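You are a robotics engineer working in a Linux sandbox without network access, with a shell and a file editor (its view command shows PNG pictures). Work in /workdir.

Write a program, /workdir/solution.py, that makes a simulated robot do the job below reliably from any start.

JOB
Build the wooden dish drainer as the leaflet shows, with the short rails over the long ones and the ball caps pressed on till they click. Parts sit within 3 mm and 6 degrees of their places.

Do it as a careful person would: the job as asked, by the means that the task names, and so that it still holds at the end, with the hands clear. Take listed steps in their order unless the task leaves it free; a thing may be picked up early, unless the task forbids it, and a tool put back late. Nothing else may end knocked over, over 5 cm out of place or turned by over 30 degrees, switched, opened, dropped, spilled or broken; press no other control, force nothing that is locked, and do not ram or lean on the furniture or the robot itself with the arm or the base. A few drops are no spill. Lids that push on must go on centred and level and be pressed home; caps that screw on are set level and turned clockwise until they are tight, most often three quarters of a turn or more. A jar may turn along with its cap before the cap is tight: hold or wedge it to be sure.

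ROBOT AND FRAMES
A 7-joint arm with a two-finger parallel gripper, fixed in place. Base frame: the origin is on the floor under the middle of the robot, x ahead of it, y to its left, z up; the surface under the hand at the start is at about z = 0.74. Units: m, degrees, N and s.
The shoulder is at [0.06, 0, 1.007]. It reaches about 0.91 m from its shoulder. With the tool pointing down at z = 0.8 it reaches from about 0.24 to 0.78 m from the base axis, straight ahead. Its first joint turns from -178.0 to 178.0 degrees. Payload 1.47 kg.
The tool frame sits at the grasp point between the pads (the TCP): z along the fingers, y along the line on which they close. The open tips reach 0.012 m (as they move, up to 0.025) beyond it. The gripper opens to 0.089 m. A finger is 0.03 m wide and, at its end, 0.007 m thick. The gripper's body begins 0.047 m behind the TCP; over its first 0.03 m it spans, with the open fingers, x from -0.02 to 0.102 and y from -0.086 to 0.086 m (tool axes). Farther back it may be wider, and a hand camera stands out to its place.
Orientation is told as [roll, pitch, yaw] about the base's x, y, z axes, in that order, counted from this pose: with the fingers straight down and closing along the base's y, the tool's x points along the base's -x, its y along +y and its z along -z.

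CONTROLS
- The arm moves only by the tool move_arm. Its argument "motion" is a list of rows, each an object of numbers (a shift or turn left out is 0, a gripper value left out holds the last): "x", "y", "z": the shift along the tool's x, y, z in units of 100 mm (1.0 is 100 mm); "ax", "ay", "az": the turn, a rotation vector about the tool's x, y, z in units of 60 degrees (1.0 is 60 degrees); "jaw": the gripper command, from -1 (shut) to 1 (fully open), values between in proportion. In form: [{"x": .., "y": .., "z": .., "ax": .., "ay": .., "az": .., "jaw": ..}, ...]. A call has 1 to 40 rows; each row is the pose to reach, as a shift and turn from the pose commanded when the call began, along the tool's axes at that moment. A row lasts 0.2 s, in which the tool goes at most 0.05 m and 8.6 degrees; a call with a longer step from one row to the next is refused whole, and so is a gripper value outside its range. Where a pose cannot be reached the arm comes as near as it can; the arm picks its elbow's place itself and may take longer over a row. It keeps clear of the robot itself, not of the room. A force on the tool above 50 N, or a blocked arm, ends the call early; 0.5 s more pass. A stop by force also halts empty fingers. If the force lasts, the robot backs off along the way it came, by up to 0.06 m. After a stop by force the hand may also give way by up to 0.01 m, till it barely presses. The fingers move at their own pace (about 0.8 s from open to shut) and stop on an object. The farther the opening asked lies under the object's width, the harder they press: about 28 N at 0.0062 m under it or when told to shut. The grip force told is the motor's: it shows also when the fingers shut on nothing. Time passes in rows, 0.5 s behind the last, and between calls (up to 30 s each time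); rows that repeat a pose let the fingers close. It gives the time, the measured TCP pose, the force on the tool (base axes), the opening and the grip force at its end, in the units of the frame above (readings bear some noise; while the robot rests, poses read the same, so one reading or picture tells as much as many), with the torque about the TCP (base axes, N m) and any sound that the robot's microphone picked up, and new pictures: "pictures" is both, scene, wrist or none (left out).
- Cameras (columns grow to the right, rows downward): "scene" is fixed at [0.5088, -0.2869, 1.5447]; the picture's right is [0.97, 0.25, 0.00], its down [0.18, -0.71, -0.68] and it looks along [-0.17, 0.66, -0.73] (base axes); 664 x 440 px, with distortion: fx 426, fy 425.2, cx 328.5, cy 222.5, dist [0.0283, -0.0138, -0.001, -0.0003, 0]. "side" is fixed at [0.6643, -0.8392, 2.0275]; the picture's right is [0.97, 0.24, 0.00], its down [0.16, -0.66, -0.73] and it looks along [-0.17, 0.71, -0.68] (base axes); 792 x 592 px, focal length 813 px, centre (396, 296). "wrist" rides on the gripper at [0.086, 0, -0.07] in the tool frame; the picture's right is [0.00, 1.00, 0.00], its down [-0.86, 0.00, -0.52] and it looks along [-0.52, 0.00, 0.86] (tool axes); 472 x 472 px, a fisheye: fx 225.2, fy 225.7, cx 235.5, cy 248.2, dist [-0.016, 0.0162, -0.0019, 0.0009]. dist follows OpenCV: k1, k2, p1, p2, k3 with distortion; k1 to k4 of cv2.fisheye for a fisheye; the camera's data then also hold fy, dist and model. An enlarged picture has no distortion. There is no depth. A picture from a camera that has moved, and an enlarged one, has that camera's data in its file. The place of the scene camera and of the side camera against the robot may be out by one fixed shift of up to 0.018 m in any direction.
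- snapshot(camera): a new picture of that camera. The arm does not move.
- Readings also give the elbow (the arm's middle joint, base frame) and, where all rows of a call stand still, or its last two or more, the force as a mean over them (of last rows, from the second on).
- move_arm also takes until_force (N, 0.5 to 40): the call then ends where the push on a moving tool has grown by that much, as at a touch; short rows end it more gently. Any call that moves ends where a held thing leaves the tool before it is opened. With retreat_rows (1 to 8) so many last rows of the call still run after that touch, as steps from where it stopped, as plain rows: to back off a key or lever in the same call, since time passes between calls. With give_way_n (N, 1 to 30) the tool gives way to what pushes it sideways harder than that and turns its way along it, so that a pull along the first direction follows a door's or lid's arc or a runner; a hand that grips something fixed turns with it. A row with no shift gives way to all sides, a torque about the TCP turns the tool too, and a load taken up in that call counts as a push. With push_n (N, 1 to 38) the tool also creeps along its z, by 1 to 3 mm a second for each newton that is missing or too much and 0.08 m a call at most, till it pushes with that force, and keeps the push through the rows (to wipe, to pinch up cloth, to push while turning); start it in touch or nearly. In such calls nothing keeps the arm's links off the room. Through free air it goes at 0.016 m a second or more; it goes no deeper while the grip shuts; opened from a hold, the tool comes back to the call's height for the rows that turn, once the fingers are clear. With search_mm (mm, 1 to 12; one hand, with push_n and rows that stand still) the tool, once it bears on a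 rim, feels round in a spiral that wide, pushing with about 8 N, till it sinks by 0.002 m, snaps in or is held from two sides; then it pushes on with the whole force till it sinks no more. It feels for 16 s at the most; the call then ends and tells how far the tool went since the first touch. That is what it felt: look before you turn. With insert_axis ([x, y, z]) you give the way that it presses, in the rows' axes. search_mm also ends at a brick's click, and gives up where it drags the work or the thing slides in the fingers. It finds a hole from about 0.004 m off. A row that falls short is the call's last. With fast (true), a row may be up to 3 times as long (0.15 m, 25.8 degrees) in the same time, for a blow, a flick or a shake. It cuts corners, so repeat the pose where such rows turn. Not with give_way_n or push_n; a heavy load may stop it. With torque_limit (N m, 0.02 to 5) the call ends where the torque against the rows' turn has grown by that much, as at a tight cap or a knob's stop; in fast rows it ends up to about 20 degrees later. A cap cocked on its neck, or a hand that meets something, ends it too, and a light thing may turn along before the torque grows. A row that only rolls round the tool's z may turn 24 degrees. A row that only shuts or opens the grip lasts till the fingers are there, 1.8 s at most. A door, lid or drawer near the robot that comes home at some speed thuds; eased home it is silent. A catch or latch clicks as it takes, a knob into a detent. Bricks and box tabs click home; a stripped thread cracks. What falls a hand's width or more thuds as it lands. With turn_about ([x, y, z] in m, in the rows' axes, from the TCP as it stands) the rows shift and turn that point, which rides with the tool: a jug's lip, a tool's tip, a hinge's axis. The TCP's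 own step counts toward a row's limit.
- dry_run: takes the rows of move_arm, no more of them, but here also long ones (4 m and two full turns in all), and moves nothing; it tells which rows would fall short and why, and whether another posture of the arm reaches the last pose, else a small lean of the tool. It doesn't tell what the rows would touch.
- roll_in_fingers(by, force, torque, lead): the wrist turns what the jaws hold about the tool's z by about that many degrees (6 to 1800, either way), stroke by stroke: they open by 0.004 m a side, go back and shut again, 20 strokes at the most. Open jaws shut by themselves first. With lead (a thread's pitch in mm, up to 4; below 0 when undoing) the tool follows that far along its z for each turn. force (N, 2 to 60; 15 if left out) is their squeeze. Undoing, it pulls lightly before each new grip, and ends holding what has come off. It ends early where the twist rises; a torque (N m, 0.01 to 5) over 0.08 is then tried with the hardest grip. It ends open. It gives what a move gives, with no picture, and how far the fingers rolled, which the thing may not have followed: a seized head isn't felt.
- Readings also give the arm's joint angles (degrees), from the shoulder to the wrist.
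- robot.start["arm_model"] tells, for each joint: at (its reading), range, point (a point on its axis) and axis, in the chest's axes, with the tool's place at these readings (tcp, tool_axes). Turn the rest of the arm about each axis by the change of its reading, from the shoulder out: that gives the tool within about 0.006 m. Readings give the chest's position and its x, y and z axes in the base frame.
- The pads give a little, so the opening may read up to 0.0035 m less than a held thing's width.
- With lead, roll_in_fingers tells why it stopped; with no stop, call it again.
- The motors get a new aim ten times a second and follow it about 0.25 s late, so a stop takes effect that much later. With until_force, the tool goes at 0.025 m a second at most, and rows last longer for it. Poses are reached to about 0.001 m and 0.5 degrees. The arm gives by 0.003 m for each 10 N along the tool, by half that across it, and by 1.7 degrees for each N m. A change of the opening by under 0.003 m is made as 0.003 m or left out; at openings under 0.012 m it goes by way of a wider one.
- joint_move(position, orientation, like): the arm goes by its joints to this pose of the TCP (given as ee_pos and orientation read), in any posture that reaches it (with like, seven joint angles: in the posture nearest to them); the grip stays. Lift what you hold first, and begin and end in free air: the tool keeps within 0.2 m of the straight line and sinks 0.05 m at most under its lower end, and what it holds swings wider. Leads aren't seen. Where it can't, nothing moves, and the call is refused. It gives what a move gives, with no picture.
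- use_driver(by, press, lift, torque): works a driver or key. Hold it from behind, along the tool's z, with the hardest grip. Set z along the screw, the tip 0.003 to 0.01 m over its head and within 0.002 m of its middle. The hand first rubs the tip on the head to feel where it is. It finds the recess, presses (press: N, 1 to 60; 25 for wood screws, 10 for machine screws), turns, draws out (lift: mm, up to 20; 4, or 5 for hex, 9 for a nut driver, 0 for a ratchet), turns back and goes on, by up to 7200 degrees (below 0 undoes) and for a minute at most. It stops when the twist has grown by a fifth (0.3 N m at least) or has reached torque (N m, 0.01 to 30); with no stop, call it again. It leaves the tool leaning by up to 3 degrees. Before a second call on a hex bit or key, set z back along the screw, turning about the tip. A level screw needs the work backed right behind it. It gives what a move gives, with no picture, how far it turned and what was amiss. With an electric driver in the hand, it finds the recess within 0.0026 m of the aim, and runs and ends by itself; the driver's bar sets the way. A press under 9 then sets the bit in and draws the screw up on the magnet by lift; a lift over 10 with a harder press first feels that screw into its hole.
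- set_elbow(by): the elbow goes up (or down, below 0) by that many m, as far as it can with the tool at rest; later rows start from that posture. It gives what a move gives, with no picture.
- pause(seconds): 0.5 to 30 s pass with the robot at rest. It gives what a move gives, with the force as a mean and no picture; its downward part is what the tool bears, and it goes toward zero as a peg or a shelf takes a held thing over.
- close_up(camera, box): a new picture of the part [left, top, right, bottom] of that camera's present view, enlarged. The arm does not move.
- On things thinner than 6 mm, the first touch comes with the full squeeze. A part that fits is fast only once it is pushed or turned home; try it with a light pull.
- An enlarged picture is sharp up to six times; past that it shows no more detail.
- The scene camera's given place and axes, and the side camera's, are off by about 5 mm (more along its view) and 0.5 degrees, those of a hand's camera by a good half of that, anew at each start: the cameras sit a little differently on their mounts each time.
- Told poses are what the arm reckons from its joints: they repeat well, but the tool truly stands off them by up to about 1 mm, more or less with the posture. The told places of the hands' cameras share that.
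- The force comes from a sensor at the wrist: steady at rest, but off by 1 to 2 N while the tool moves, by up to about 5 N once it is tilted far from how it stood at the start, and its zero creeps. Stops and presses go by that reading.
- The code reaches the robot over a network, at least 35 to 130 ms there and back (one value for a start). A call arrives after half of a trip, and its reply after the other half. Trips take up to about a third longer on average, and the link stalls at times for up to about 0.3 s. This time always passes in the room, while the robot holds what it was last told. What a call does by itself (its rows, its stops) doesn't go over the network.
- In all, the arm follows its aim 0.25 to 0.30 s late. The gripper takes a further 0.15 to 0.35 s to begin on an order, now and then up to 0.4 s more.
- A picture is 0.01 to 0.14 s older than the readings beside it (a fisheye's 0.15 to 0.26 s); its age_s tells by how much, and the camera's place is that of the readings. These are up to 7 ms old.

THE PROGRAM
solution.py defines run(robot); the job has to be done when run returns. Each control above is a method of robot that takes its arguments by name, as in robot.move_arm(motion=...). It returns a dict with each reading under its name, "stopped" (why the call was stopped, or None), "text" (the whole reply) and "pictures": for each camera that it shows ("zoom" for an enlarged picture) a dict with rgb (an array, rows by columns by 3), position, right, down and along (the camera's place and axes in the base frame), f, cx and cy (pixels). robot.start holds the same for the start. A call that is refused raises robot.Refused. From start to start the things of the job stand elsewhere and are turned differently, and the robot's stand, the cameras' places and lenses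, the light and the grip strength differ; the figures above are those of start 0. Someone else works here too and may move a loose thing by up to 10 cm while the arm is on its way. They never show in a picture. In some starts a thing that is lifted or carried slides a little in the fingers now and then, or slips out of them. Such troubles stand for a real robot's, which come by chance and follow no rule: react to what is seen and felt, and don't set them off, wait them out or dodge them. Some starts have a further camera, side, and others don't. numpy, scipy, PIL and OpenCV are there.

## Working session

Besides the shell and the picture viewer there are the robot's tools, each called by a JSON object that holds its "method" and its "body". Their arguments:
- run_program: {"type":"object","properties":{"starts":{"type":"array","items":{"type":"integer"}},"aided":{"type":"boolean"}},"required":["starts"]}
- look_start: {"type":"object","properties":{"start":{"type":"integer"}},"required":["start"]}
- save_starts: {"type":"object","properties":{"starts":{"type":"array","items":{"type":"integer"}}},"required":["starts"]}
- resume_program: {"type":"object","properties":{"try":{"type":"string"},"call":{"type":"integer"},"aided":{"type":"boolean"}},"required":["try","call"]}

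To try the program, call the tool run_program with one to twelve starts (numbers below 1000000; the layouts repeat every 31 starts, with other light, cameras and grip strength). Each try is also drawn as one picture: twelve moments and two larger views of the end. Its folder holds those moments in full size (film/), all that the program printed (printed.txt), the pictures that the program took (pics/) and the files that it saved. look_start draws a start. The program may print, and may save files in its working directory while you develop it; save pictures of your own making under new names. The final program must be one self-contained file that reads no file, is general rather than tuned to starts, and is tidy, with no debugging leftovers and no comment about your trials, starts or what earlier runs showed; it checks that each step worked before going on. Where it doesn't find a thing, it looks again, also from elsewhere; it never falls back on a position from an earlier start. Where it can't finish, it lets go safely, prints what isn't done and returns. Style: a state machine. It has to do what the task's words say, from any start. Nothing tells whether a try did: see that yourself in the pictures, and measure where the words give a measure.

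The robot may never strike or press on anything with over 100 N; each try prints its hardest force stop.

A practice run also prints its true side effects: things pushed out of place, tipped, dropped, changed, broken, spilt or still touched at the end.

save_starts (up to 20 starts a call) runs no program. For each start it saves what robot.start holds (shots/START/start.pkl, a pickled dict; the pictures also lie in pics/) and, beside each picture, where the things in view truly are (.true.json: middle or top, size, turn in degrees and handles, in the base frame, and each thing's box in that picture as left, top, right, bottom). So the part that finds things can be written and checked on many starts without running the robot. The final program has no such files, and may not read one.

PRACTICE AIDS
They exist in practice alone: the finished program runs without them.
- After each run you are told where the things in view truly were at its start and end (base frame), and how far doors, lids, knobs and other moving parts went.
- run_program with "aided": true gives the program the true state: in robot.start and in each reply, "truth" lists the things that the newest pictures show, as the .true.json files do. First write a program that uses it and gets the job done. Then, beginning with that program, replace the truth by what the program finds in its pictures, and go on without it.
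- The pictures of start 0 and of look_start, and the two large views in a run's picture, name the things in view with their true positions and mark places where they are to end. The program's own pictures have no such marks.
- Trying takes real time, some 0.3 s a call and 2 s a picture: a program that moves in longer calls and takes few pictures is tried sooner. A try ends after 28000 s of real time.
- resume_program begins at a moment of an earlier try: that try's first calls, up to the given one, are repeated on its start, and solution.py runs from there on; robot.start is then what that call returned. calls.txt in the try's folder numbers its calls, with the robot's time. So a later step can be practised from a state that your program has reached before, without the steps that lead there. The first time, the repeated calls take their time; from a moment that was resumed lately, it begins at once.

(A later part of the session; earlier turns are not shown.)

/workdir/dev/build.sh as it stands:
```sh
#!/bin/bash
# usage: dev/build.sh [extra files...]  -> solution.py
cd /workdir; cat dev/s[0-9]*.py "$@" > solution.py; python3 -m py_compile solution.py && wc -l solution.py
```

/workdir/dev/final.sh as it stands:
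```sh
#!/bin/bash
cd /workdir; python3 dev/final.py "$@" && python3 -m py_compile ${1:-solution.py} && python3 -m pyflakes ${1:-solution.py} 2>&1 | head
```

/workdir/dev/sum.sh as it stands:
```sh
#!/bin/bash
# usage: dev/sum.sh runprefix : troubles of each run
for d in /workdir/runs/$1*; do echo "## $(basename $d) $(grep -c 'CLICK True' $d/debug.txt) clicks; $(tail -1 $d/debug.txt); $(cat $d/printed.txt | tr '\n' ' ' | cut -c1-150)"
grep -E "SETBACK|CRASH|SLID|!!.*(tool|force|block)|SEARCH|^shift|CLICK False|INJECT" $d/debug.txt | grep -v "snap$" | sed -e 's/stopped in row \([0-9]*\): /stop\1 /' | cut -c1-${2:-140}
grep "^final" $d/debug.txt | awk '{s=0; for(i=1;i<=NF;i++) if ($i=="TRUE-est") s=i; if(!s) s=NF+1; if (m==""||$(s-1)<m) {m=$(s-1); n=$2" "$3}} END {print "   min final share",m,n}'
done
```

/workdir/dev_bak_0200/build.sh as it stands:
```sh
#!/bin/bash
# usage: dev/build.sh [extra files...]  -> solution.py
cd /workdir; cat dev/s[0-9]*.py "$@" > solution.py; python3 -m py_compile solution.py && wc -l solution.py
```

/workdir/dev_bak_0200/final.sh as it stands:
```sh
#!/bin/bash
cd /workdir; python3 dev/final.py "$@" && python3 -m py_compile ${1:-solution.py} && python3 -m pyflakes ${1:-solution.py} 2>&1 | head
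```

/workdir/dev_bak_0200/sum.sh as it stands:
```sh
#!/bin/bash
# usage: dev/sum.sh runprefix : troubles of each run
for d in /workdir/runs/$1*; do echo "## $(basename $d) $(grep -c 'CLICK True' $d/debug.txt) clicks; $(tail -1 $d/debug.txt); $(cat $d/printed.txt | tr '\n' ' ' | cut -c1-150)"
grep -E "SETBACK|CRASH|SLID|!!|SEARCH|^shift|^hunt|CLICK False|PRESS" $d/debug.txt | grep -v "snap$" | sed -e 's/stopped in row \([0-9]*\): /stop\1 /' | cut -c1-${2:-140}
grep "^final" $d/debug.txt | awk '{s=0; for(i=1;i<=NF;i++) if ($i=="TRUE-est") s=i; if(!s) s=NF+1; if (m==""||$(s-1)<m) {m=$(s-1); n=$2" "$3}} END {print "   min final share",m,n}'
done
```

```bash
cd /workdir && cat dev/dbg.py dev/t14.py dev/st.py dev/e9.py dev/e10.py dev/final.py; ls runs | tail -12; nproc
```

```text
# ---- development only
import pickle, time, traceback, os
LOG=[]; TRUTH=[[]]; ALLT=[]
_F=open('debug.txt','w')
def dbg(*a):
    print(*[np.array2string(x,precision=4 if np.abs(x).max(initial=0)<1.3 and len(x)==3 else 2,suppress_small=True,max_line_width=300) if isinstance(x,np.ndarray) else (round(float(x),4) if isinstance(x,(float,np.floating)) else x) for x in a],file=_F,flush=True)
_N=[0]; _DUMP=open('fits.pkl','wb')
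def dbg_truth(name,p):
    ts=[t for t in TRUTH[0] if name.split()[-1] in t['name']]
    if not ts: return ''
    t=min(ts,key=lambda t:np.linalg.norm(np.array(t['centre'])-p))
    return f"TRUE-est {np.round((np.array(t['centre'])-p)*1000,1)} tilt {t['tilt']} yaw {t['yaw']}"
def dbg_fit(tag,part,views,fit):
    dbg(tag,part.kind.name,fit.pose.p,fit.change,fit.support,fit.share)
    ims=[]
    for v in views[-4:]:
        im=np.ascontiguousarray(v.rgb[...,::-1].astype(np.uint8))
        if im.shape[:2]!=(472,472): continue
        e=place_edges(part.kind.edges(fit.pose.inverse()(v.eye)),fit.pose); hid=v.hidden(e[:,:3])
        for u,h in zip(v.project(e[:,:3]),hid):
            if np.all(np.abs(u)<2000): cv2.circle(im,(int(u[0]*16),int(u[1]*16)),14,(255,0,0) if h else (0,0,255),-1,cv2.LINE_AA,4)
        ims.append(im)
    _N[0]+=1; dbg('   pic',_N[0],'tilt',round(float(angle_between(fit.pose.R[:,2],Z)),1),dbg_truth(part.kind.name,fit.pose(part.kind.middle)))
    if ims:
        im=np.hstack(ims); cv2.putText(im,str(_N[0]),(4,20),0,.7,(0,255,255),2); cv2.imwrite(f'f{_N[0]:03d}.jpg',im)
    B=lambda bs:[(b.pose.p,b.pose.R,b.half) for b in bs]
    pickle.dump(dict(n=_N[0],kind=part.kind.name,prior=(part.pose.p,part.pose.R),fit=(fit.pose.p,fit.pose.R),truth=TRUTH[0],tool=_TOOL[0],
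        views=[dict(pic=PICS.get(id(v.dist) if 0 else v.told.p.tobytes()+v.centre.tobytes()),pose=(v.pose.p,v.pose.R),screens=B(v.screens)) for v in views]),_DUMP); _DUMP.flush()
PICS={}; _CALL=[0]; _TOOL=[None]
_run=run
class _Spy:
    def __init__(s,r): s._r=r; s.start=r.start; s.Refused=r.Refused
    def __getattr__(s,name):
        f=getattr(s._r,name)
        def g(**k):
            r=f(**k); _CALL[0]+=1
            if r.get('truth'): TRUTH[0]=r['truth']; ALLT.append(r['truth'])
            if 'ee_pos' in r: _TOOL[0]=(r['ee_pos'],r['orientation'])
            for c,p in (r.get('pictures') or {}).items():
                PICS[np.array(p['position'],float).tobytes()+np.array([p['cx'],p['cy']]).tobytes()]=f'{_CALL[0]:03d}_{c}'
            t=r.get('text','')
            snd=r.get('heard')
            if snd or (r.get('stopped') and 'as was asked' not in r['stopped']): dbg('   !! call',_CALL[0],name,r.get('stopped'),snd)
            return r
        return g
def run(robot):
    robot.start.setdefault('arm_model',{'point':[0,[.06,0,0]]})
    try: _run(_Spy(robot))
    except Exception as e:
        dbg('CRASH',traceback.format_exc()); print('crash',repr(e)[:100])
    dbg('cpu',time.process_time(),'calls',_CALL[0])
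_choose=Job.choose
def _dump_choose(self):
    w=self.world; P=lambda p:(p.p.tolist(),p.R.tolist())
    st=dict(call=_CALL[0],fix=self.eyes.fix.tolist(),leaflet=P(w.leaflet),bases=[P(b.pose) for b in w.bases],
        parts=[(p.kind.name,P(p.pose),w.bases.index(p.base) if p.base else -1,p.status,SEATS.index(p.seat) if p.seat else -1) for p in w.parts])
    open('states.txt','a').write(repr(st)+'\n'); dbg('   state at call',_CALL[0],'seated',sum(p.seat is not None for p in w.parts))
    return _choose(self)
_dump_choose.__name__='choose'; Job.choose=_dump_choose
def restore(self,st):
    w=self.world; K={s.kind.name:s.kind for s in SEATS}; self.eyes.fix=np.array(st['fix']); w.leaflet=Pose(*st['leaflet'])
    for b,p in zip(w.bases,st['bases']): b.pose=Pose(*p)
    w.board.pose=Pose.flat(*w.board.pose.p[:2],BOARD_TOP,w.board.pose.yaw)
    w.parts=[]
    for n,p,b,status,s in st['parts']:
        q=Part(K[n],Pose(*p),w.bases[b] if b>=0 else None,status); q.seat=SEATS[s] if s>=0 else None; w.parts.append(q)
        if q.seat: q.pose=w.board.pose@q.seat.pose
exec(open('/workdir/dev/st.py').read())
np.set_printoptions(suppress=True)
w,pl,sts=world_at('018_start71'); part=nearest(w,(.373,.431))
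P=[(72+d*np.cos(a),d*np.sin(a),-5) for d in (8,17) for a in np.radians(range(0,360,45))]+[(x,y,13) for x,y in ((-44,0),(-22,40),(-66,70),(30,80),(0,102),(60,95),(110,60),(125,0),(-115,0),(-110,80),(20,-20),(-66,-40))]
for x,y,z in P[int(sys.argv[1])::2]:
    part.pose=CAP.pose_at(w.board.pose(np.array([x,y,z])/1000),unit(np.array([.1,.05,-1]))); print((round(x),round(y)),tryplan(w,pl,part),flush=True)
exec(open('/workdir/dev/fits.py').read())
import time,types
class FakeArm(Arm):
    def __init__(s): s.shoulder=np.array([.06,0,1.007]); s.gap=FULL_GAP
def world_at(d,call=None):
    sts=[eval(l) for l in open(f'/workdir/runs/{d}/states.txt')]; st=[s for s in sts if call is None or s['call']<=call][-1]
    w=World(); K={s.kind.name:s.kind for s in SEATS}; w.leaflet=Pose(*st['leaflet'])
    for b,p in zip(w.bases,st['bases']): b.pose=Pose(*p)
    for n,p,b,status,s in st['parts']:
        q=Part(K[n],Pose(*p),w.bases[b] if b>=0 else None,status); q.seat=SEATS[s] if s>=0 else None; w.parts.append(q)
    return w,Pilot(FakeArm(),w),sts
def nearest(w,p): return min(w.parts,key=lambda q:np.linalg.norm(q.middle[:2]-np.array(p)[:2]))
def tryplan(w,pl,part):
    seat=[s for s in w.empty_seats() if s.kind is part.kind][0]; t=time.time()
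    plan=pl.plan(part,w.board.pose@seat.pose); r=f'plan {plan.cost:.0f} op {plan.opening} {time.time()-t:.0f}s'; t=time.time()
    if plan.hold is None:
        s=pl.plan_push(part); r+=f' push {None if s is None else (s[3],(s[2]*1000).round(),pl.arm.polar(s[0]).round(2))} {time.time()-t:.0f}s'
    return r

# ---- development only: drops injected in mid-carry
import random
_RATE={'peg':.3,'post':.35,'long rail':.4,'short rail':.4,'ball cap':.5,'cutlery pot':.5}
if os.environ.get('RATE'): _RATE=eval(os.environ['RATE'])
_carry=Job.carry
def _drop_carry(self):
    if not hasattr(self,'_rnd'):
        self._rnd=random.Random(int(self.robot.start['pictures']['wrist']['rgb'].sum())); self._done=[]
    if self.seat in self._done: return _carry(self)
    self._done.append(self.seat)
    if self._rnd.random()>_RATE[self.part.kind.name]: return _carry(self)
    arm=self.arm; run=arm.run
    def bad(poses,**k):
        arm.run=run
        n=self._rnd.randrange(2,max(3,len(poses)-2)); back=arm.aim.inverse(); rows=[]
        if n>34:
            st=run(poses[:n-30]); poses=poses[n-30:]; n=30; back=arm.aim.inverse()
        for i,pose in enumerate(poses[:n+2]):
            step=back@pose; v=np.r_[step.p*10,Rotation.from_matrix(step.R).as_rotvec(degrees=True)/60]
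            rows.append(dict(zip(("x","y","z","ax","ay","az"),v.tolist()),jaw=arm.jaw if i<n-2 else float(2*(self.part.kind.width+.007)/FULL_GAP-1)))
        arm.read(self.robot.move_arm(motion=rows)); arm.aim=arm.pose if arm.reply['stopped'] else poses[len(rows)-1]
        arm.wait(.5); arm.grip(0)
        dbg('INJECT',self.part.kind.name,SEATS.index(self.seat),n,len(poses),'call',_CALL[0])
        return 'injected drop'
    arm.run=bad
    try: return _carry(self)
    finally: arm.run=run
_drop_carry.__name__='carry'; Job.carry=_drop_carry

# ---- development only: caps dropped at chosen places of the board
_SPOTS=[(72,5),(66,-12),(40,55),(80,14)]
_carry=Job.carry
def _drop_carry(self):
    if not hasattr(self,'_done'): self._done=[]
    if self.seat in self._done or self.part.kind is not CAP: return _carry(self)
    x,y=_SPOTS[len(self._done)]; self._done.append(self.seat); arm=self.arm
    self.pilot.travel(self.pilot.placing_pose(self.world.board.pose@Pose((x/1000,y/1000,.1))))
    arm.grip(.036); arm.wait(.5); arm.grip(0)
    dbg('INJECT',x,y)
    raise Setback('injected')
_drop_carry.__name__='carry'; Job.carry=_drop_carry
import glob,re,sys
lines=''.join(open(f).read() for f in sorted(glob.glob('/workdir/dev/s[0-9]*.py'))).split('\n')
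out=[]
for l in lines:
    if re.match(r'\s*dbg',l):
        if out[-1].rstrip().endswith(':') and 'SLID' in l: out.pop()
        continue
    out.append(l)
s='\n'.join(out); assert 'dbg' not in s and 'traceback' not in s
open(sys.argv[1] if len(sys.argv)>1 else '/workdir/solution.py','w').write(s)
for i,l in enumerate(out):
    if len(l)>120: print('long',i+1,l.strip()[:80])
print(len(out),'lines')
017_start39
018_start62
018_start63
018_start65
018_start71
018_start72
018_start73
019_start72
020_start71
021_start35
022_start35
023_start35
2
```

```bash
cd /workdir && dev/build.sh dev/dbg.py && dev/final.sh /tmp/final_try.py
```

```text
2184 solution.py
long 1535 for twist, lean, further, above, aside in self.rng.uniform([-140, -15, 0, 0, -25
long 1632 slides = [(x, 0, z, 0, pitch, 0) for z in (0, 4, 8) for x, pitch in ((0, 0), (4,
2085 lines
python3.13: No module named pyflakes
```

{"method": "run_program", "body": {"starts": [93,94,95,96,97,98], "aided": true}}

```text
start 93: the program ran to its end; ended at 955 s after 515 calls; force stops 0; side effects: none; picture: runs/024_start93/film.png
truly, at the start (base frame, m): drilled drainer board middle [0.341, 0.489, 0.752], turned -40.0 degrees; plate peg middle [0.463, 0.258, 0.807], turned -45.0 degrees; plate peg middle [0.513, 0.209, 0.807], turned -45.0 degrees; plate peg middle [0.562, 0.159, 0.807], turned -45.0 degrees; plate peg middle [0.506, 0.301, 0.807], turned -45.0 degrees; plate peg middle [0.555, 0.251, 0.807], turned -45.0 degrees; plate peg middle [0.605, 0.202, 0.807], turned -45.0 degrees; corner post middle [0.55, 0.369, 0.8], turned -45.0 degrees; corner post middle [0.591, 0.328, 0.8], turned -45.0 degrees; corner post middle [0.632, 0.287, 0.8], turned -45.0 degrees; corner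 post middle [0.673, 0.246, 0.8], turned -45.0 degrees; long rail middle [-0.01, 0.739, 0.767], turned 59.0 degrees; short rail middle [0.038, 0.71, 0.767], turned 59.0 degrees; long rail middle [0.086, 0.681, 0.767], turned 59.0 degrees; short rail middle [0.134, 0.652, 0.767], turned 59.0 degrees; cutlery pot middle [0.482, 0.121, 0.807], turned 156.0 degrees
truly, at the end (base frame, m): drilled drainer board middle [0.341, 0.489, 0.752], turned -40.0 degrees; plate peg middle [0.333, 0.548, 0.801], turned 32.0 degrees; plate peg middle [0.248, 0.515, 0.801], turned -26.0 degrees; plate peg middle [0.315, 0.458, 0.801], turned 50.0 degrees; plate peg middle [0.299, 0.576, 0.801], turned -11.0 degrees; plate peg middle [0.367, 0.52, 0.801], turned 35.0 degrees; plate peg middle [0.282, 0.487, 0.801], turned 50.0 degrees; corner post middle [0.306, 0.652, 0.794], turned 50.0 degrees; corner post middle [0.508, 0.482, 0.794], turned -11.0 degrees; corner post middle [0.174, 0.497, 0.794], turned 139.0 degrees; corner post middle [0.376, 0.326, 0.794], turned -10.0 degrees; long rail middle [0.275, 0.412, 0.815], turned 140.0 degrees; short rail middle [0.442, 0.404, 0.825], turned 49.0 degrees; long rail middle [0.407, 0.568, 0.815], turned 140.0 degrees; short rail middle [0.241, 0.575, 0.825], turned 50.0 degrees; cutlery pot middle [0.396, 0.443, 0.801], turned -80.0 degrees
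The dish drainer is built.

start 94: the program ran to its end; ended at 1070 s after 553 calls; force stops 0; side effects: none; picture: runs/024_start94/film.png
truly, at the start (base frame, m): drilled drainer board middle [0.413, 0.015, 0.752], turned -90.0 degrees; plate peg middle [0.41, -0.245, 0.807], turned -90.0 degrees; plate peg middle [0.41, -0.315, 0.807], turned -90.0 degrees; plate peg middle [0.41, -0.385, 0.807], turned -90.0 degrees; plate peg middle [0.47, -0.245, 0.807], turned -90.0 degrees; plate peg middle [0.47, -0.315, 0.807], turned -90.0 degrees; plate peg middle [0.47, -0.385, 0.807], turned -90.0 degrees; corner post middle [0.55, -0.228, 0.8], turned -90.0 degrees; corner post middle [0.55, -0.286, 0.8], turned -90.0 degrees; corner post middle [0.55, -0.344, 0.8], turned -90.0 degrees; corner post middle [0.55, -0.402, 0.8], turned -90.0 degrees; long rail middle [0.448, 0.392, 0.767], turned 3.0 degrees; short rail middle [0.451, 0.336, 0.767], turned 3.0 degrees; long rail middle [0.454, 0.28, 0.767], turned 3.0 degrees; short rail middle [0.456, 0.224, 0.767], turned 3.0 degrees; cutlery pot middle [0.315, -0.346, 0.807], turned -175.0 degrees
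truly, at the end (base frame, m): drilled drainer board middle [0.413, 0.015, 0.752], turned -90.0 degrees; plate peg middle [0.452, 0.103, 0.801], turned -45.0 degrees; plate peg middle [0.452, 0.015, 0.801], turned -88.0 degrees; plate peg middle [0.372, 0.059, 0.801], turned 0.0 degrees; plate peg middle [0.452, 0.059, 0.801], turned 0.0 degrees; plate peg middle [0.372, 0.103, 0.801], turned -29.0 degrees; plate peg middle [0.372, 0.015, 0.801], turned 15.0 degrees; corner post middle [0.514, 0.148, 0.794], turned 1.0 degrees; corner post middle [0.516, -0.117, 0.794], turned -30.0 degrees; corner post middle [0.31, 0.146, 0.794], turned 90.0 degrees; corner post middle [0.312, -0.118, 0.794], turned -74.0 degrees; long rail middle [0.311, 0.014, 0.815], turned -90.0 degrees; short rail middle [0.413, -0.117, 0.825], turned 1.0 degrees; long rail middle [0.515, 0.016, 0.815], turned -90.0 degrees; short rail middle [0.412, 0.147, 0.825], turned 0.0 degrees; cutlery pot middle [0.414, -0.058, 0.801], turned 155.0 degrees
The dish drainer is built.

start 95: the program ran to its end; ended at 908 s after 508 calls; force stops 0; side effects: none; picture: runs/024_start95/film.png
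truly, at the start (base frame, m): drilled drainer board middle [0.526, 0.03, 0.752], turned -93.0 degrees; plate peg middle [0.46, -0.195, 0.807], turned -90.0 degrees; plate peg middle [0.46, -0.265, 0.807], turned -90.0 degrees; plate peg middle [0.46, -0.335, 0.807], turned -90.0 degrees; plate peg middle [0.52, -0.195, 0.807], turned -90.0 degrees; plate peg middle [0.52, -0.265, 0.807], turned -90.0 degrees; plate peg middle [0.52, -0.335, 0.807], turned -90.0 degrees; corner post middle [0.6, -0.178, 0.8], turned -90.0 degrees; corner post middle [0.6, -0.236, 0.8], turned -90.0 degrees; corner post middle [0.6, -0.294, 0.8], turned -90.0 degrees; corner post middle [0.6, -0.352, 0.8], turned -90.0 degrees; long rail middle [0.467, 0.478, 0.767], turned 4.0 degrees; short rail middle [0.472, 0.422, 0.767], turned 4.0 degrees; long rail middle [0.476, 0.367, 0.767], turned 4.0 degrees; short rail middle [0.481, 0.311, 0.767], turned 4.0 degrees; cutlery pot middle [0.369, -0.3, 0.807], turned 162.0 degrees
truly, at the end (base frame, m): drilled drainer board middle [0.526, 0.03, 0.752], turned -93.0 degrees; plate peg middle [0.568, 0.071, 0.801], turned -3.0 degrees; plate peg middle [0.49, 0.12, 0.801], turned -49.0 degrees; plate peg middle [0.486, 0.032, 0.801], turned 12.0 degrees; plate peg middle [0.57, 0.115, 0.801], turned -48.0 degrees; plate peg middle [0.565, 0.028, 0.801], turned -3.0 degrees; plate peg middle [0.488, 0.076, 0.801], turned -3.0 degrees; corner post middle [0.634, 0.156, 0.794], turned -3.0 degrees; corner post middle [0.621, -0.107, 0.794], turned -33.0 degrees; corner post middle [0.431, 0.167, 0.794], turned 98.0 degrees; corner post middle [0.417, -0.097, 0.794], turned -78.0 degrees; long rail middle [0.425, 0.034, 0.815], turned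 -93.0 degrees; short rail middle [0.519, -0.102, 0.825], turned -3.0 degrees; long rail middle [0.628, 0.025, 0.815], turned -93.0 degrees; short rail middle [0.533, 0.162, 0.825], turned -3.0 degrees; cutlery pot middle [0.522, -0.043, 0.801], turned 114.0 degrees
The dish drainer is built.

start 96: the program ran to its end; ended at 1471 s after 717 calls; force stops 0; side effects: none; picture: runs/024_start96/film.png
truly, at the start (base frame, m): drilled drainer board middle [0.47, 0.407, 0.752], turned -35.0 degrees; plate peg middle [0.605, 0.187, 0.807], turned -45.0 degrees; plate peg middle [0.654, 0.138, 0.807], turned -45.0 degrees; plate peg middle [0.704, 0.088, 0.807], turned -45.0 degrees; plate peg middle [0.647, 0.23, 0.807], turned -45.0 degrees; plate peg middle [0.697, 0.18, 0.807], turned -45.0 degrees; plate peg middle [0.746, 0.131, 0.807], turned -45.0 degrees; corner post middle [0.692, 0.298, 0.8], turned -45.0 degrees; corner post middle [0.733, 0.257, 0.8], turned -45.0 degrees; corner post middle [0.774, 0.216, 0.8], turned -45.0 degrees; corner post middle [0.815, 0.175, 0.8], turned -45.0 degrees; long rail middle [0.148, 0.663, 0.767], turned 39.0 degrees; short rail middle [0.184, 0.62, 0.767], turned 39.0 degrees; long rail middle [0.219, 0.576, 0.767], turned 39.0 degrees; short rail middle [0.254, 0.532, 0.767], turned 39.0 degrees; cutlery pot middle [0.633, 0.032, 0.807], turned -45.0 degrees
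truly, at the end (base frame, m): drilled drainer board middle [0.47, 0.407, 0.752], turned -35.0 degrees; plate peg middle [0.457, 0.465, 0.801], turned -65.0 degrees; plate peg middle [0.374, 0.425, 0.801], turned -5.0 degrees; plate peg middle [0.447, 0.374, 0.801], turned -80.0 degrees; plate peg middle [0.421, 0.49, 0.801], turned -4.0 degrees; plate peg middle [0.492, 0.44, 0.801], turned -65.0 degrees; plate peg middle [0.41, 0.4, 0.801], turned -158.0 degrees; corner post middle [0.421, 0.567, 0.794], turned 54.0 degrees; corner post middle [0.637, 0.415, 0.794], turned -49.0 degrees; corner post middle [0.303, 0.4, 0.794], turned -50.0 degrees; corner post middle [0.519, 0.248, 0.794], turned 25.0 degrees; long rail middle [0.411, 0.325, 0.815], turned 145.0 degrees; short rail middle [0.578, 0.331, 0.825], turned 55.0 degrees; long rail middle [0.529, 0.491, 0.815], turned 145.0 degrees; short rail middle [0.362, 0.483, 0.825], turned 55.0 degrees; cutlery pot middle [0.53, 0.366, 0.801], turned -80.0 degrees
The dish drainer is built.

start 97: the program ran to its end; ended at 911 s after 509 calls; force stops 0; side effects: none; picture: runs/024_start97/film.png
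truly, at the start (base frame, m): drilled drainer board middle [0.437, 0.092, 0.752], turned -86.0 degrees; plate peg middle [0.41, -0.145, 0.807], turned -90.0 degrees; plate peg middle [0.41, -0.215, 0.807], turned -90.0 degrees; plate peg middle [0.41, -0.285, 0.807], turned -90.0 degrees; plate peg middle [0.47, -0.145, 0.807], turned -90.0 degrees; plate peg middle [0.47, -0.215, 0.807], turned -90.0 degrees; plate peg middle [0.47, -0.285, 0.807], turned -90.0 degrees; corner post middle [0.55, -0.128, 0.8], turned -90.0 degrees; corner post middle [0.55, -0.186, 0.8], turned -90.0 degrees; corner post middle [0.55, -0.244, 0.8], turned -90.0 degrees; corner post middle [0.55, -0.302, 0.8], turned -90.0 degrees; long rail middle [0.434, 0.522, 0.767], turned -9.0 degrees; short rail middle [0.426, 0.466, 0.767], turned -9.0 degrees; long rail middle [0.417, 0.411, 0.767], turned -9.0 degrees; short rail middle [0.408, 0.356, 0.767], turned -9.0 degrees; cutlery pot middle [0.343, -0.219, 0.807], turned -54.0 degrees
truly, at the end (base frame, m): drilled drainer board middle [0.437, 0.092, 0.752], turned -86.0 degrees; plate peg middle [0.47, 0.182, 0.801], turned -55.0 degrees; plate peg middle [0.476, 0.095, 0.801], turned -11.0 degrees; plate peg middle [0.394, 0.132, 0.801], turned 5.0 degrees; plate peg middle [0.473, 0.139, 0.801], turned -11.0 degrees; plate peg middle [0.39, 0.176, 0.801], turned -25.0 degrees; plate peg middle [0.397, 0.089, 0.801], turned 4.0 degrees; corner post middle [0.528, 0.231, 0.794], turned 5.0 degrees; corner post middle [0.549, -0.032, 0.794], turned -55.0 degrees; corner post middle [0.325, 0.215, 0.794], turned 95.0 degrees; corner post middle [0.346, -0.048, 0.794], turned -70.0 degrees; long rail middle [0.336, 0.084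, 0.815], turned -86.0 degrees; short rail middle [0.447, -0.041, 0.825], turned 4.0 degrees; long rail middle [0.539, 0.1, 0.815], turned -86.0 degrees; short rail middle [0.427, 0.223, 0.825], turned 4.0 degrees; cutlery pot middle [0.443, 0.018, 0.801], turned -94.0 degrees
The dish drainer is built.

start 98: the program ran to its end; ended at 1095 s after 574 calls; force stops 0; side effects: none; picture: runs/024_start98/film.png
truly, at the start (base frame, m): drilled drainer board middle [0.423, 0.454, 0.752], turned -48.0 degrees; plate peg middle [0.569, 0.223, 0.807], turned -45.0 degrees; plate peg middle [0.619, 0.173, 0.807], turned -45.0 degrees; plate peg middle [0.668, 0.124, 0.807], turned -45.0 degrees; plate peg middle [0.612, 0.265, 0.807], turned -45.0 degrees; plate peg middle [0.661, 0.216, 0.807], turned -45.0 degrees; plate peg middle [0.711, 0.166, 0.807], turned -45.0 degrees; corner post middle [0.656, 0.334, 0.8], turned -45.0 degrees; corner post middle [0.697, 0.293, 0.8], turned -45.0 degrees; corner post middle [0.738, 0.252, 0.8], turned -45.0 degrees; corner post middle [0.779, 0.211, 0.8], turned -45.0 degrees; long rail middle [0.125, 0.752, 0.767], turned 43.0 degrees; short rail middle [0.163, 0.712, 0.767], turned 43.0 degrees; long rail middle [0.201, 0.671, 0.767], turned 43.0 degrees; short rail middle [0.24, 0.63, 0.767], turned 43.0 degrees; cutlery pot middle [0.584, 0.085, 0.807], turned 114.0 degrees
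truly, at the end (base frame, m): drilled drainer board middle [0.423, 0.454, 0.752], turned -48.0 degrees; plate peg middle [0.423, 0.513, 0.801], turned 25.0 degrees; plate peg middle [0.335, 0.492, 0.801], turned -1.0 degrees; plate peg middle [0.394, 0.427, 0.801], turned 43.0 degrees; plate peg middle [0.394, 0.546, 0.801], turned -18.0 degrees; plate peg middle [0.453, 0.481, 0.801], turned 44.0 degrees; plate peg middle [0.364, 0.46, 0.801], turned 42.0 degrees; corner post middle [0.411, 0.621, 0.794], turned 43.0 degrees; corner post middle [0.588, 0.425, 0.794], turned 27.0 degrees; corner post middle [0.259, 0.484, 0.794], turned 11.0 degrees; corner post middle [0.436, 0.288, 0.794], turned 45.0 degrees; long rail middle [0.348, 0.387, 0.815], turned 132.0 degrees; short rail middle [0.512, 0.356, 0.825], turned 42.0 degrees; long rail middle [0.5, 0.523, 0.815], turned 132.0 degrees; short rail middle [0.335, 0.552, 0.825], turned 42.0 degrees; cutlery pot middle [0.472, 0.4, 0.801], turned -128.0 degrees
The dish drainer is built.
```

```bash
cd /workdir && dev/sum.sh 024
```

```text
## 024_start93 4 clicks; cpu 182.4663 calls 515; The dish drainer is built. 
shift 8.0829 [ 17.88   0.71   0.77  10.21 -11.35 -60.4 ] 0.044
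shift 6.5308 [  8.61   0.57   0.77 -21.49   5.46  75.74] 0.044
   min final share 0.4103 cutlery pot
## 024_start94 4 clicks; cpu 199.3129 calls 553; The dish drainer is built. 
   !! call 62 move_arm stop7 the held thing left the tool; the commanded pose is now the measured one None
SETBACK Setback('stop7 the held thing left the tool; the commanded pose is now the measured one') 
shift 17.2766 [-25.8    0.4    0.78 -23.97   5.94  76.08] 0.03
shift 27.2611 [ -30.6     0.23    0.77    8.4     8.57 -134.4 ] 0.044
SETBACK Setback('a ball cap does not go in') 
   min final share 0.25 post [-1.29
## 024_start95 4 clicks; cpu 161.1104 calls 508; The dish drainer is built. 
SLID ball cap [0.4307 0.1646 0.8642] [ 0.34  0.43  0.45 -0.06  7.11 -0.04] 105 0.7778
SLID ball cap [0.4315 0.1665 0.8662] [ 1.85 -0.17 -0.75  0.03  4.49  0.03] 107 0.6257
SLID ball cap [0.4307 0.1677 0.8664] [ 2.56  0.06 -3.51  0.02 -3.07 -0.02] 106 0.6667
SETBACK Setback('a ball cap does not go in') 
SLID ball cap [0.4323 0.166  0.8667] [ 3.94 -0.01 -1.04  0.01 -1.45 -0.  ] 110 0.7801
SEARCH None [ 0.91 -1.34 -2.64] [0.2  0.52 7.85]
   min final share 0.337 cutlery pot
## 024_start96 4 clicks; cpu 349.8782 calls 717; The dish drainer is built. 
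   !! call 104 move_arm stop6 the held thing left the tool; the commanded pose is now the measured one None
SETBACK Setback('stop6 the held thing left the tool; the commanded pose is now the measured one') 
shift 90.7846 [ 26.49   0.65   0.78 -34.43  -6.49 -79.33] 0.03
   !! call 160 move_arm stop5 the held thing left the tool; the commanded pose is now the measured one None
SETBACK Setback('stop5 the held thing left the tool; the commanded pose is now the measured one') 
shift 21.4737 [ 26.55   0.65   0.78 -24.66  -4.38 100.07] 0.03
   !! call 420 move_arm stop5 the held thing left the tool; the commanded pose is now the measured one None
SETBACK Setback('stop5 the held thing left the tool; the commanded pose is now the measured one') 
shift 14.9813 [  67.41    0.38    0.77   21.8   -18.89 -130.91] 0.044
shift 1.792 [ 25.73   0.7    0.8  -14.78  -4.08  18.65] 0.044
SETBACK Setback('a ball cap is not where it was') 
SETBACK Setback('a ball cap is not where it was') 
shift 12.8854 [ -0.65   0.5    0.77  39.64 -25.11  49.32] 0.044
shift 2.6273 [ 7.76  0.65  0.8   6.64  4.2  68.05] 0.044
   min final share 0.4231 cutlery pot
## 024_start97 4 clicks; cpu 187.2956 calls 509; The dish drainer is built. 
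SETBACK Setback('a ball cap is not where it was') 
SETBACK Setback('a ball cap is not where it was') 
   min final share 0.0833 post [-0.09
## 024_start98 4 clicks; cpu 228.0274 calls 574; The dish drainer is built. 
   !! call 385 move_arm stop15 the held thing left the tool; the commanded pose is now the measured one None
SETBACK Setback('stop15 the held thing left the tool; the commanded pose is now the measured one') 
shift 55.9578 [ 29.78   0.52   0.77  22.16  25.98 139.54] 0.044
shift 5.7351 [  23.27    0.55    0.8     2.16   -4.47 -154.22] 0.044
SLID ball cap [0.2615 0.4811 0.8679] [ 1.9   0.64 -2.68 -0.31 -1.31 -0.02] 121 0.6505
SETBACK Setback('a ball cap is not where it was') 
SETBACK Setback('a ball cap is not where it was') 
   min final share 0.3901 cutlery pot
```

View /workdir/runs/024_start96/film.png

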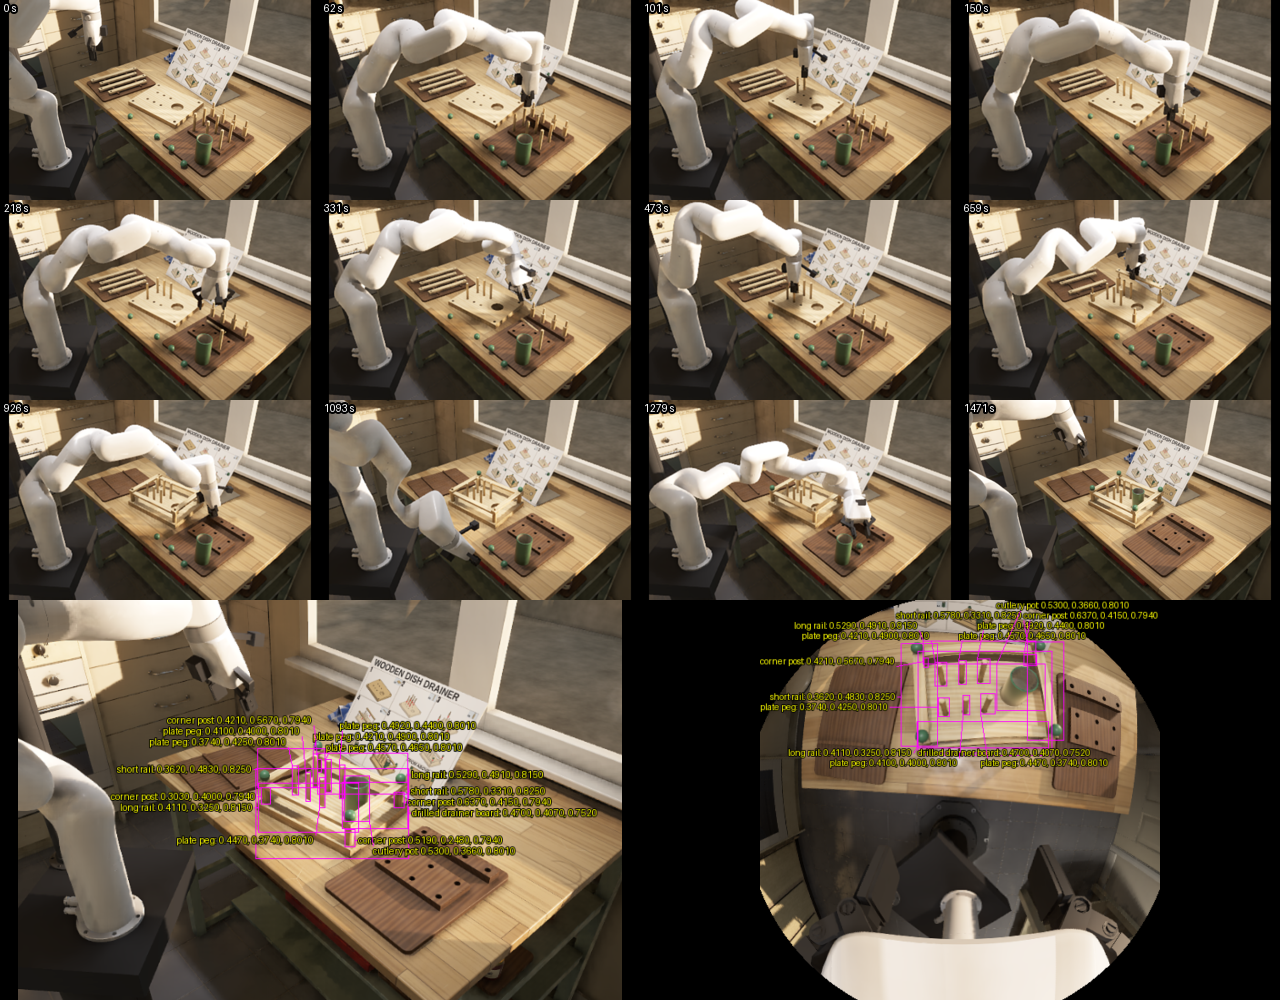

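```bash
cd /workdir && grep -n -B14 -A22 "does not go in" runs/024_start95/debug.txt | cut -c1-190
```

```text
409-   pic 44 tilt 0.0 TRUE-est [ 0.2 -0.2 -0.5] tilt 0 yaw 86.0
410-== carry ball cap 674.7 [ 55.   14.8 -21.3 111.7 -14.5  81.1 147.1]
411-goal [ 23.83   0.41   0.86  18.94  20.9  138.24]
412-== align ball cap 687.7 [  15.8   11.2   -0.5  114.1   15.7   79.  -152.9]
413-board [ 0.0532 -0.1046  0.    ] -0.1093 175 0.653
414-stayed ball cap [0.4304 0.1677 0.8659] [ 0.63  0.06  0.35  0.05 -0.02  0.02] 85 0.5152
415-   pic 45 tilt 0.1 
416-SLID ball cap [0.4307 0.1677 0.8664] [ 2.56  0.06 -3.51  0.02 -3.07 -0.02] 106 0.6667
417-   pic 46 tilt 3.2 
418-pin post [0.4311 0.1673 0.748 ] [ 0.03  0.21  0.   -0.24  0.04  0.  ] 15 0.7143
419-   pic 47 tilt 0.2 TRUE-est [-0.3 -0.3 -0.5] tilt 0 yaw 86.0
420-== insert ball cap 687.7 [  15.8   11.2   -0.5  114.1   15.7   79.  -152.9]
421-in stopped in row 4: the force on [ 1.08 -0.12  9.33] [ 0.34 -0.02 -0.46]
422-PRESS None [2.38 0.18 7.23] [ 1.12 -0.62  7.64]
423:SETBACK Setback('a ball cap does not go in') 
424-== recover ball cap 698.6 [  18.6   16.3   -4.5  112.8   17.8   78.5 -155.7]
425-== carry ball cap 701.7 [  18.4   14.3   -4.4  111.4   17.4   81.8 -154.7]
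426-goal [ 23.47   0.41   0.86  26.21  17.06 123.46]
427-== align ball cap 703.9 [  17.1   10.5   -5.9  116.3   22.9   78.1 -145.7]
428-board [0.1298 0.1744 0.    ] 0.0612 111 0.6768
429-stayed ball cap [0.4311 0.1667 0.867 ] [ 0.46 -0.11 -0.98  0.    0.06 -0.  ] 84 0.5957
430-   pic 48 tilt 0.4 
431-SLID ball cap [0.4323 0.166  0.8667] [ 3.94 -0.01 -1.04  0.01 -1.45 -0.  ] 110 0.7801
432-   pic 49 tilt 1.3 
433-pin post [0.4309 0.1671 0.748 ] [0. 0. 0. 0. 0. 0.] 0 0.0
434-   pic 50 tilt 0.0 TRUE-est [-0.9 -0.1 -0.5] tilt 0 yaw 86.0
435-== insert ball cap 703.9 [  17.1   10.5   -5.9  116.3   22.9   78.1 -145.7]
436-in stopped in row 4: the force on [1.11 0.26 9.46] [ 0.3  -0.39  0.91]
437-PRESS None [ 1.81 -0.14  8.86] [-0.7   0.35  9.52]
438-SEARCH None [ 0.91 -1.34 -2.64] [0.2  0.52 7.85]
439-== release ball cap 734.4 [  15.    14.4   -4.   118.2   24.2   74.  -148.5]
440-== choose ball cap 737.8 [  14.5   10.6   -3.9  115.7   23.2   79.7 -146.1]
441-   state at call 424 seated 17
442-== press_cap ball cap 737.8 [  14.5   10.6   -3.9  115.7   23.2   79.7 -146.1]
443-touch [-0.6255 -0.5238 -0.5044] False
444-   !! call 429 move_arm None snap
445-CLICK True [ 2.77  0.88 -1.8 ] [-4.08 -1.1  19.66]
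```

```bash
cd /workdir && grep -n -B18 -A18 "does not go in" runs/024_start94/debug.txt | cut -c1-190; grep -n -B14 -A14 "cap is not where" runs/024_start97/debug.txt | cut -c1-190
```

```text
439-== approach ball cap 840.2 [-53.2   3.8 -18.4 135.5  13.7  36.1 116.6]
440-hold 11.9496 [-64.62   0.42   0.77  39.35  -7.2   79.62] 0.044
441-approach ball cap [ 0.2504 -0.3816  0.7392] [-0.46 -0.27  0.    0.    0.    0.  ] 63 0.8077
442-   pic 44 tilt 0.0 
443-== pick ball cap 857.9 [ -59.3    1.8  -23.4  132.7   47.1   62.  -126.9]
444-down None [-0.2418  0.4979  0.748 ] [-0.1 -0.3 -0.4]
445-shut 0.0255 [ 0.14 -0.29  0.51] [-0.02  0.01 -0.02]
446-== carry ball cap 870.1 [ -62.3    1.6  -20.6  132.8   46.8   62.1 -126.8]
447-goal [  31.72    0.29    0.86  -34.1    20.91 -121.39]
448-== align ball cap 876.9 [-32.3 -26.6  79.1 137.4  -4.   75.3 130.4]
449-board [-0.2836  1.1825  0.    ] -0.1617 289 0.5558
450-stayed ball cap [0.3108 0.1454 0.8662] [ 0.16 -0.28  0.58  0.01  0.02 -0.01] 97 0.8083
451-   pic 45 tilt 0.2 
452-pin post [0.312  0.1462 0.748 ] [0. 0. 0. 0. 0. 0.] 0 0.0
453-   pic 46 tilt 0.0 TRUE-est [-2.  -0.2 -0.5] tilt 0 yaw 90.0
454-== insert ball cap 876.9 [-32.3 -26.6  79.1 137.4  -4.   75.3 130.4]
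455-in stopped in row 4: the force on [0.01 0.06 9.56] [ 0.12  0.25 -0.19]
456-PRESS None [0.81 0.86 7.66] [ 0.37 -0.29  7.11]
457:SETBACK Setback('a ball cap does not go in') 
458-== recover ball cap 887.2 [-38.9 -25.7  86.9 138.8  -3.9  70.9 132.8]
459-== carry ball cap 890.4 [-33.8 -26.6  80.9 137.6  -4.   74.3 131. ]
460-goal [  31.77    0.3     0.86  -34.     21.03 -121.61]
461-== align ball cap 892.3 [-33.7 -26.4  80.2 137.   -3.8  75.4 130.6]
462-board [-0.2048 -1.2774  0.    ] -0.0256 284 0.5358
463-stayed ball cap [0.3119 0.146  0.8656] [ 0.29 -0.22 -0.61  0.03  0.02  0.  ] 94 0.8246
464-   pic 47 tilt 0.4 
465-pin post [0.3108 0.1464 0.748 ] [0. 0. 0. 0. 0. 0.] 0 0.0
466-   pic 48 tilt 0.0 TRUE-est [-0.8 -0.4 -0.5] tilt 0 yaw 90.0
467-== insert ball cap 892.3 [-33.7 -26.4  80.2 137.   -3.8  75.4 130.6]
468-in stopped in row 4: the force on [-0.43 -0.52  8.12] [0.19 0.03 0.38]
469-PRESS None [ 0.5745  0.4833 -0.9817] [-0.07 -0.23  4.19]
470-== release ball cap 904.0 [-41.6 -25.7  89.8 139.1  -3.   69.9 133. ]
471-== choose ball cap 907.8 [-32.  -27.3  78.4 136.7  -3.4  76.5 129.8]
472-   state at call 477 seated 17
473-== press_cap ball cap 907.8 [-32.  -27.3  78.4 136.7  -3.4  76.5 129.8]
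474-touch [-0.01 -0.21 -1.4 ] False
475-   !! call 482 move_arm None snap
374-   state at call 373 seated 16
375-== study ball cap 635.9 [-13.5   8.4  10.1 118.6  -1.9  53.3   8.3]
376-ball [ 0.4868 -0.3615  0.753 ] 0.8
377-ball [ 0.4838 -0.3645  0.753 ] 0.7923
378-ball [ 0.4838 -0.3645  0.753 ] 0.6449
379-measure 0.6982 [(0.7, 1), (0.67, 11), (0.67, 11), (0.67, 9), (0.67, 9), (0.66, 10), (0.65, 12)] [0.04 0.03 0.07 0.65 0.65 0.  ]
380-study ball cap [ 0.4838 -0.3622  0.7394] [-0.06  0.07 -0.16  1.24 -1.1   0.  ] 165 0.4388
381-   pic 38 tilt 1.3 
382-== choose ball cap 651.1 [ -6.1  29.4 -30.1 105.2  11.   56.1 136.2]
383-   state at call 382 seated 16
384-== approach ball cap 651.1 [ -6.1  29.4 -30.1 105.2  11.   56.1 136.2]
385-hold 3.5517 [-40.54   0.56   0.77   0.    -0.   -49.46] 0.044
386-approach ball cap [ 0.4848 -0.3617  0.7394] [1.3  0.46 0.   0.   0.   0.  ] 25 0.1923
387-   pic 39 tilt 0.0 
388:SETBACK Setback('a ball cap is not where it was') 
389-== recover ball cap 663.3 [-28.3  28.5 -13.4 107.    8.7  45.3  43.8]
390-== choose ball cap 666.3 [-28.2  28.5 -13.4 107.    8.7  45.3  43.8]
391-   state at call 387 seated 16
392-== study ball cap 666.3 [-28.2  28.5 -13.4 107.    8.7  45.3  43.8]
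393-measure -0.0414 [(-0.04, 93), (-0.05, 48), (-0.05, 44), (-0.05, 47), (-0.05, 37), (-0.05, 40), (-0.05, 48)] [0.11 0.09 0.04 0.41 0.39 0.  ]
394-study ball cap [ 0.4983 -0.3623  0.7531] [-0.28  0.12 -0.13 -0.48 -1.17  0.  ] 95 0.2235
395-   pic 40 tilt 92.1 
396:SETBACK Setback('a ball cap is not where it was') 
397-== recover ball cap 684.9 [ -50.    20.1   10.4  118.4  -19.3   37.4 -111.4]
398-== choose ball cap 695.0 [ -50.1   19.3   10.6  118.1  -18.8   38.4 -111.9]
399-   state at call 399 seated 16
400-== hunt ball cap 695.0 [ -50.1   19.3   10.6  118.1  -18.8   38.4 -111.9]
401-ball [ 0.4165 -0.4022  0.753 ] 0.8863
402-hunt [ 0.4835 -0.3622  0.772 ] [(np.float64(-0.08), array([ 0.416, -0.402,  0.753]))]
403-== study ball cap 703.9 [-37.9  33.   -2.9  78.7   1.5  68.7 -51.6]
404-ball [ 0.4165 -0.4022  0.753 ] 0.8
405-ball [ 0.4135 -0.4022  0.753 ] 0.7903
406-ball [ 0.4165 -0.4022  0.753 ] 0.7998
407-measure 0.8031 [(0.8, 1), (0.78, 8), (0.77, 8), (0.76, 10), (0.76, 2), (0.75, 17), (0.74, 10)] [0.03 0.03 0.05 0.49 0.64 0.  ]
408-study ball cap [ 0.4152 -0.4023  0.7393] [-0.02  0.01 -0.11  0.09 -0.82  0.  ] 237 0.627
409-   pic 41 tilt 0.1 
410-== choose ball cap 720.9 [-42.3  30.8 -15.3  99.7  15.4  64.6  16.1]
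```

```bash
cd /workdir && sed -n 385,412p runs/024_start95/debug.txt | cut -c1-170; python3 -c "
import cv2,numpy as np
d='runs/024_start95/'
ims=[cv2.imread(d+f'f{n:03d}.jpg') for n in (42,43,45,46)]
print([i.shape for i in ims])
cv2.imwrite('/tmp/m.jpg',np.vstack([i[:,472:] for i in ims[:2]]+[i[:,472:] for i in ims[2:]]).reshape(2,-1,944,3).transpose(1,0,2,3).reshape(944,-1,3))
"
```

```text
approach ball cap [ 0.2996 -0.3434  0.7393] [-0.45  0.16  0.    0.    0.    0.  ] 68 0.8095
   pic 38 tilt 0.0 
== pick ball cap 655.9 [  27.7  -40.8 -102.7  145.     0.4   26.6  -93.6]
down None [ 0.3426 -0.3866  0.1477] [ 0.4 -0.2 -0.3]
shut 0.0256 [ 0.23  0.01 -0.37] [ 0.02 -0.01  0.02]
== carry ball cap 663.0 [  29.4  -41.9 -105.1  144.8   -0.7   25.6  -93.7]
goal [  24.99    0.41    0.86  -28.93   27.33 -133.01]
== align ball cap 670.6 [ 55.9  20.8 -21.  106.2 -15.8  87.3 147.3]
board [-0.9131 -0.6809  0.    ] -0.051 235 0.4608
stayed ball cap [0.4312 0.1661 0.8648] [-0.65  0.41  0.92 -0.05 -0.08 -0.01] 81 0.6923
   pic 39 tilt 0.2 
SLID ball cap [0.4307 0.1646 0.8642] [ 0.34  0.43  0.45 -0.06  7.11 -0.04] 105 0.7778
   pic 40 tilt 7.2 
pin post [0.4312 0.1674 0.748 ] [0. 0. 0. 0. 0. 0.] 0 0.0
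   pic 41 tilt 0.0 TRUE-est [-0.2 -0.4 -0.5] tilt 0 yaw 86.0
== carry ball cap 670.6 [ 55.9  20.8 -21.  106.2 -15.8  87.3 147.3]
goal [  24.85    0.41    0.86  -23.81   22.4  -132.95]
== align ball cap 674.7 [ 55.   14.8 -21.3 111.7 -14.5  81.1 147.1]
board [-0.113  -0.0551  0.    ] 0.1542 263 0.4916
stayed ball cap [0.4317 0.167  0.8666] [ 0.15 -0.19 -0.14  0.02  0.05  0.01] 86 0.6667
   pic 42 tilt 0.2 
SLID ball cap [0.4315 0.1665 0.8662] [ 1.85 -0.17 -0.75  0.03  4.49  0.03] 107 0.6257
   pic 43 tilt 4.5 
pin post [0.4308 0.1672 0.748 ] [0. 0. 0. 0. 0. 0.] 0 0.0
   pic 44 tilt 0.0 TRUE-est [ 0.2 -0.2 -0.5] tilt 0 yaw 86.0
== carry ball cap 674.7 [ 55.   14.8 -21.3 111.7 -14.5  81.1 147.1]
goal [ 23.83   0.41   0.86  18.94  20.9  138.24]
== align ball cap 687.7 [  15.8   11.2   -0.5  114.1   15.7   79.  -152.9]
[(472, 1416, 3), (472, 1416, 3), (472, 1416, 3), (472, 1416, 3)]
```

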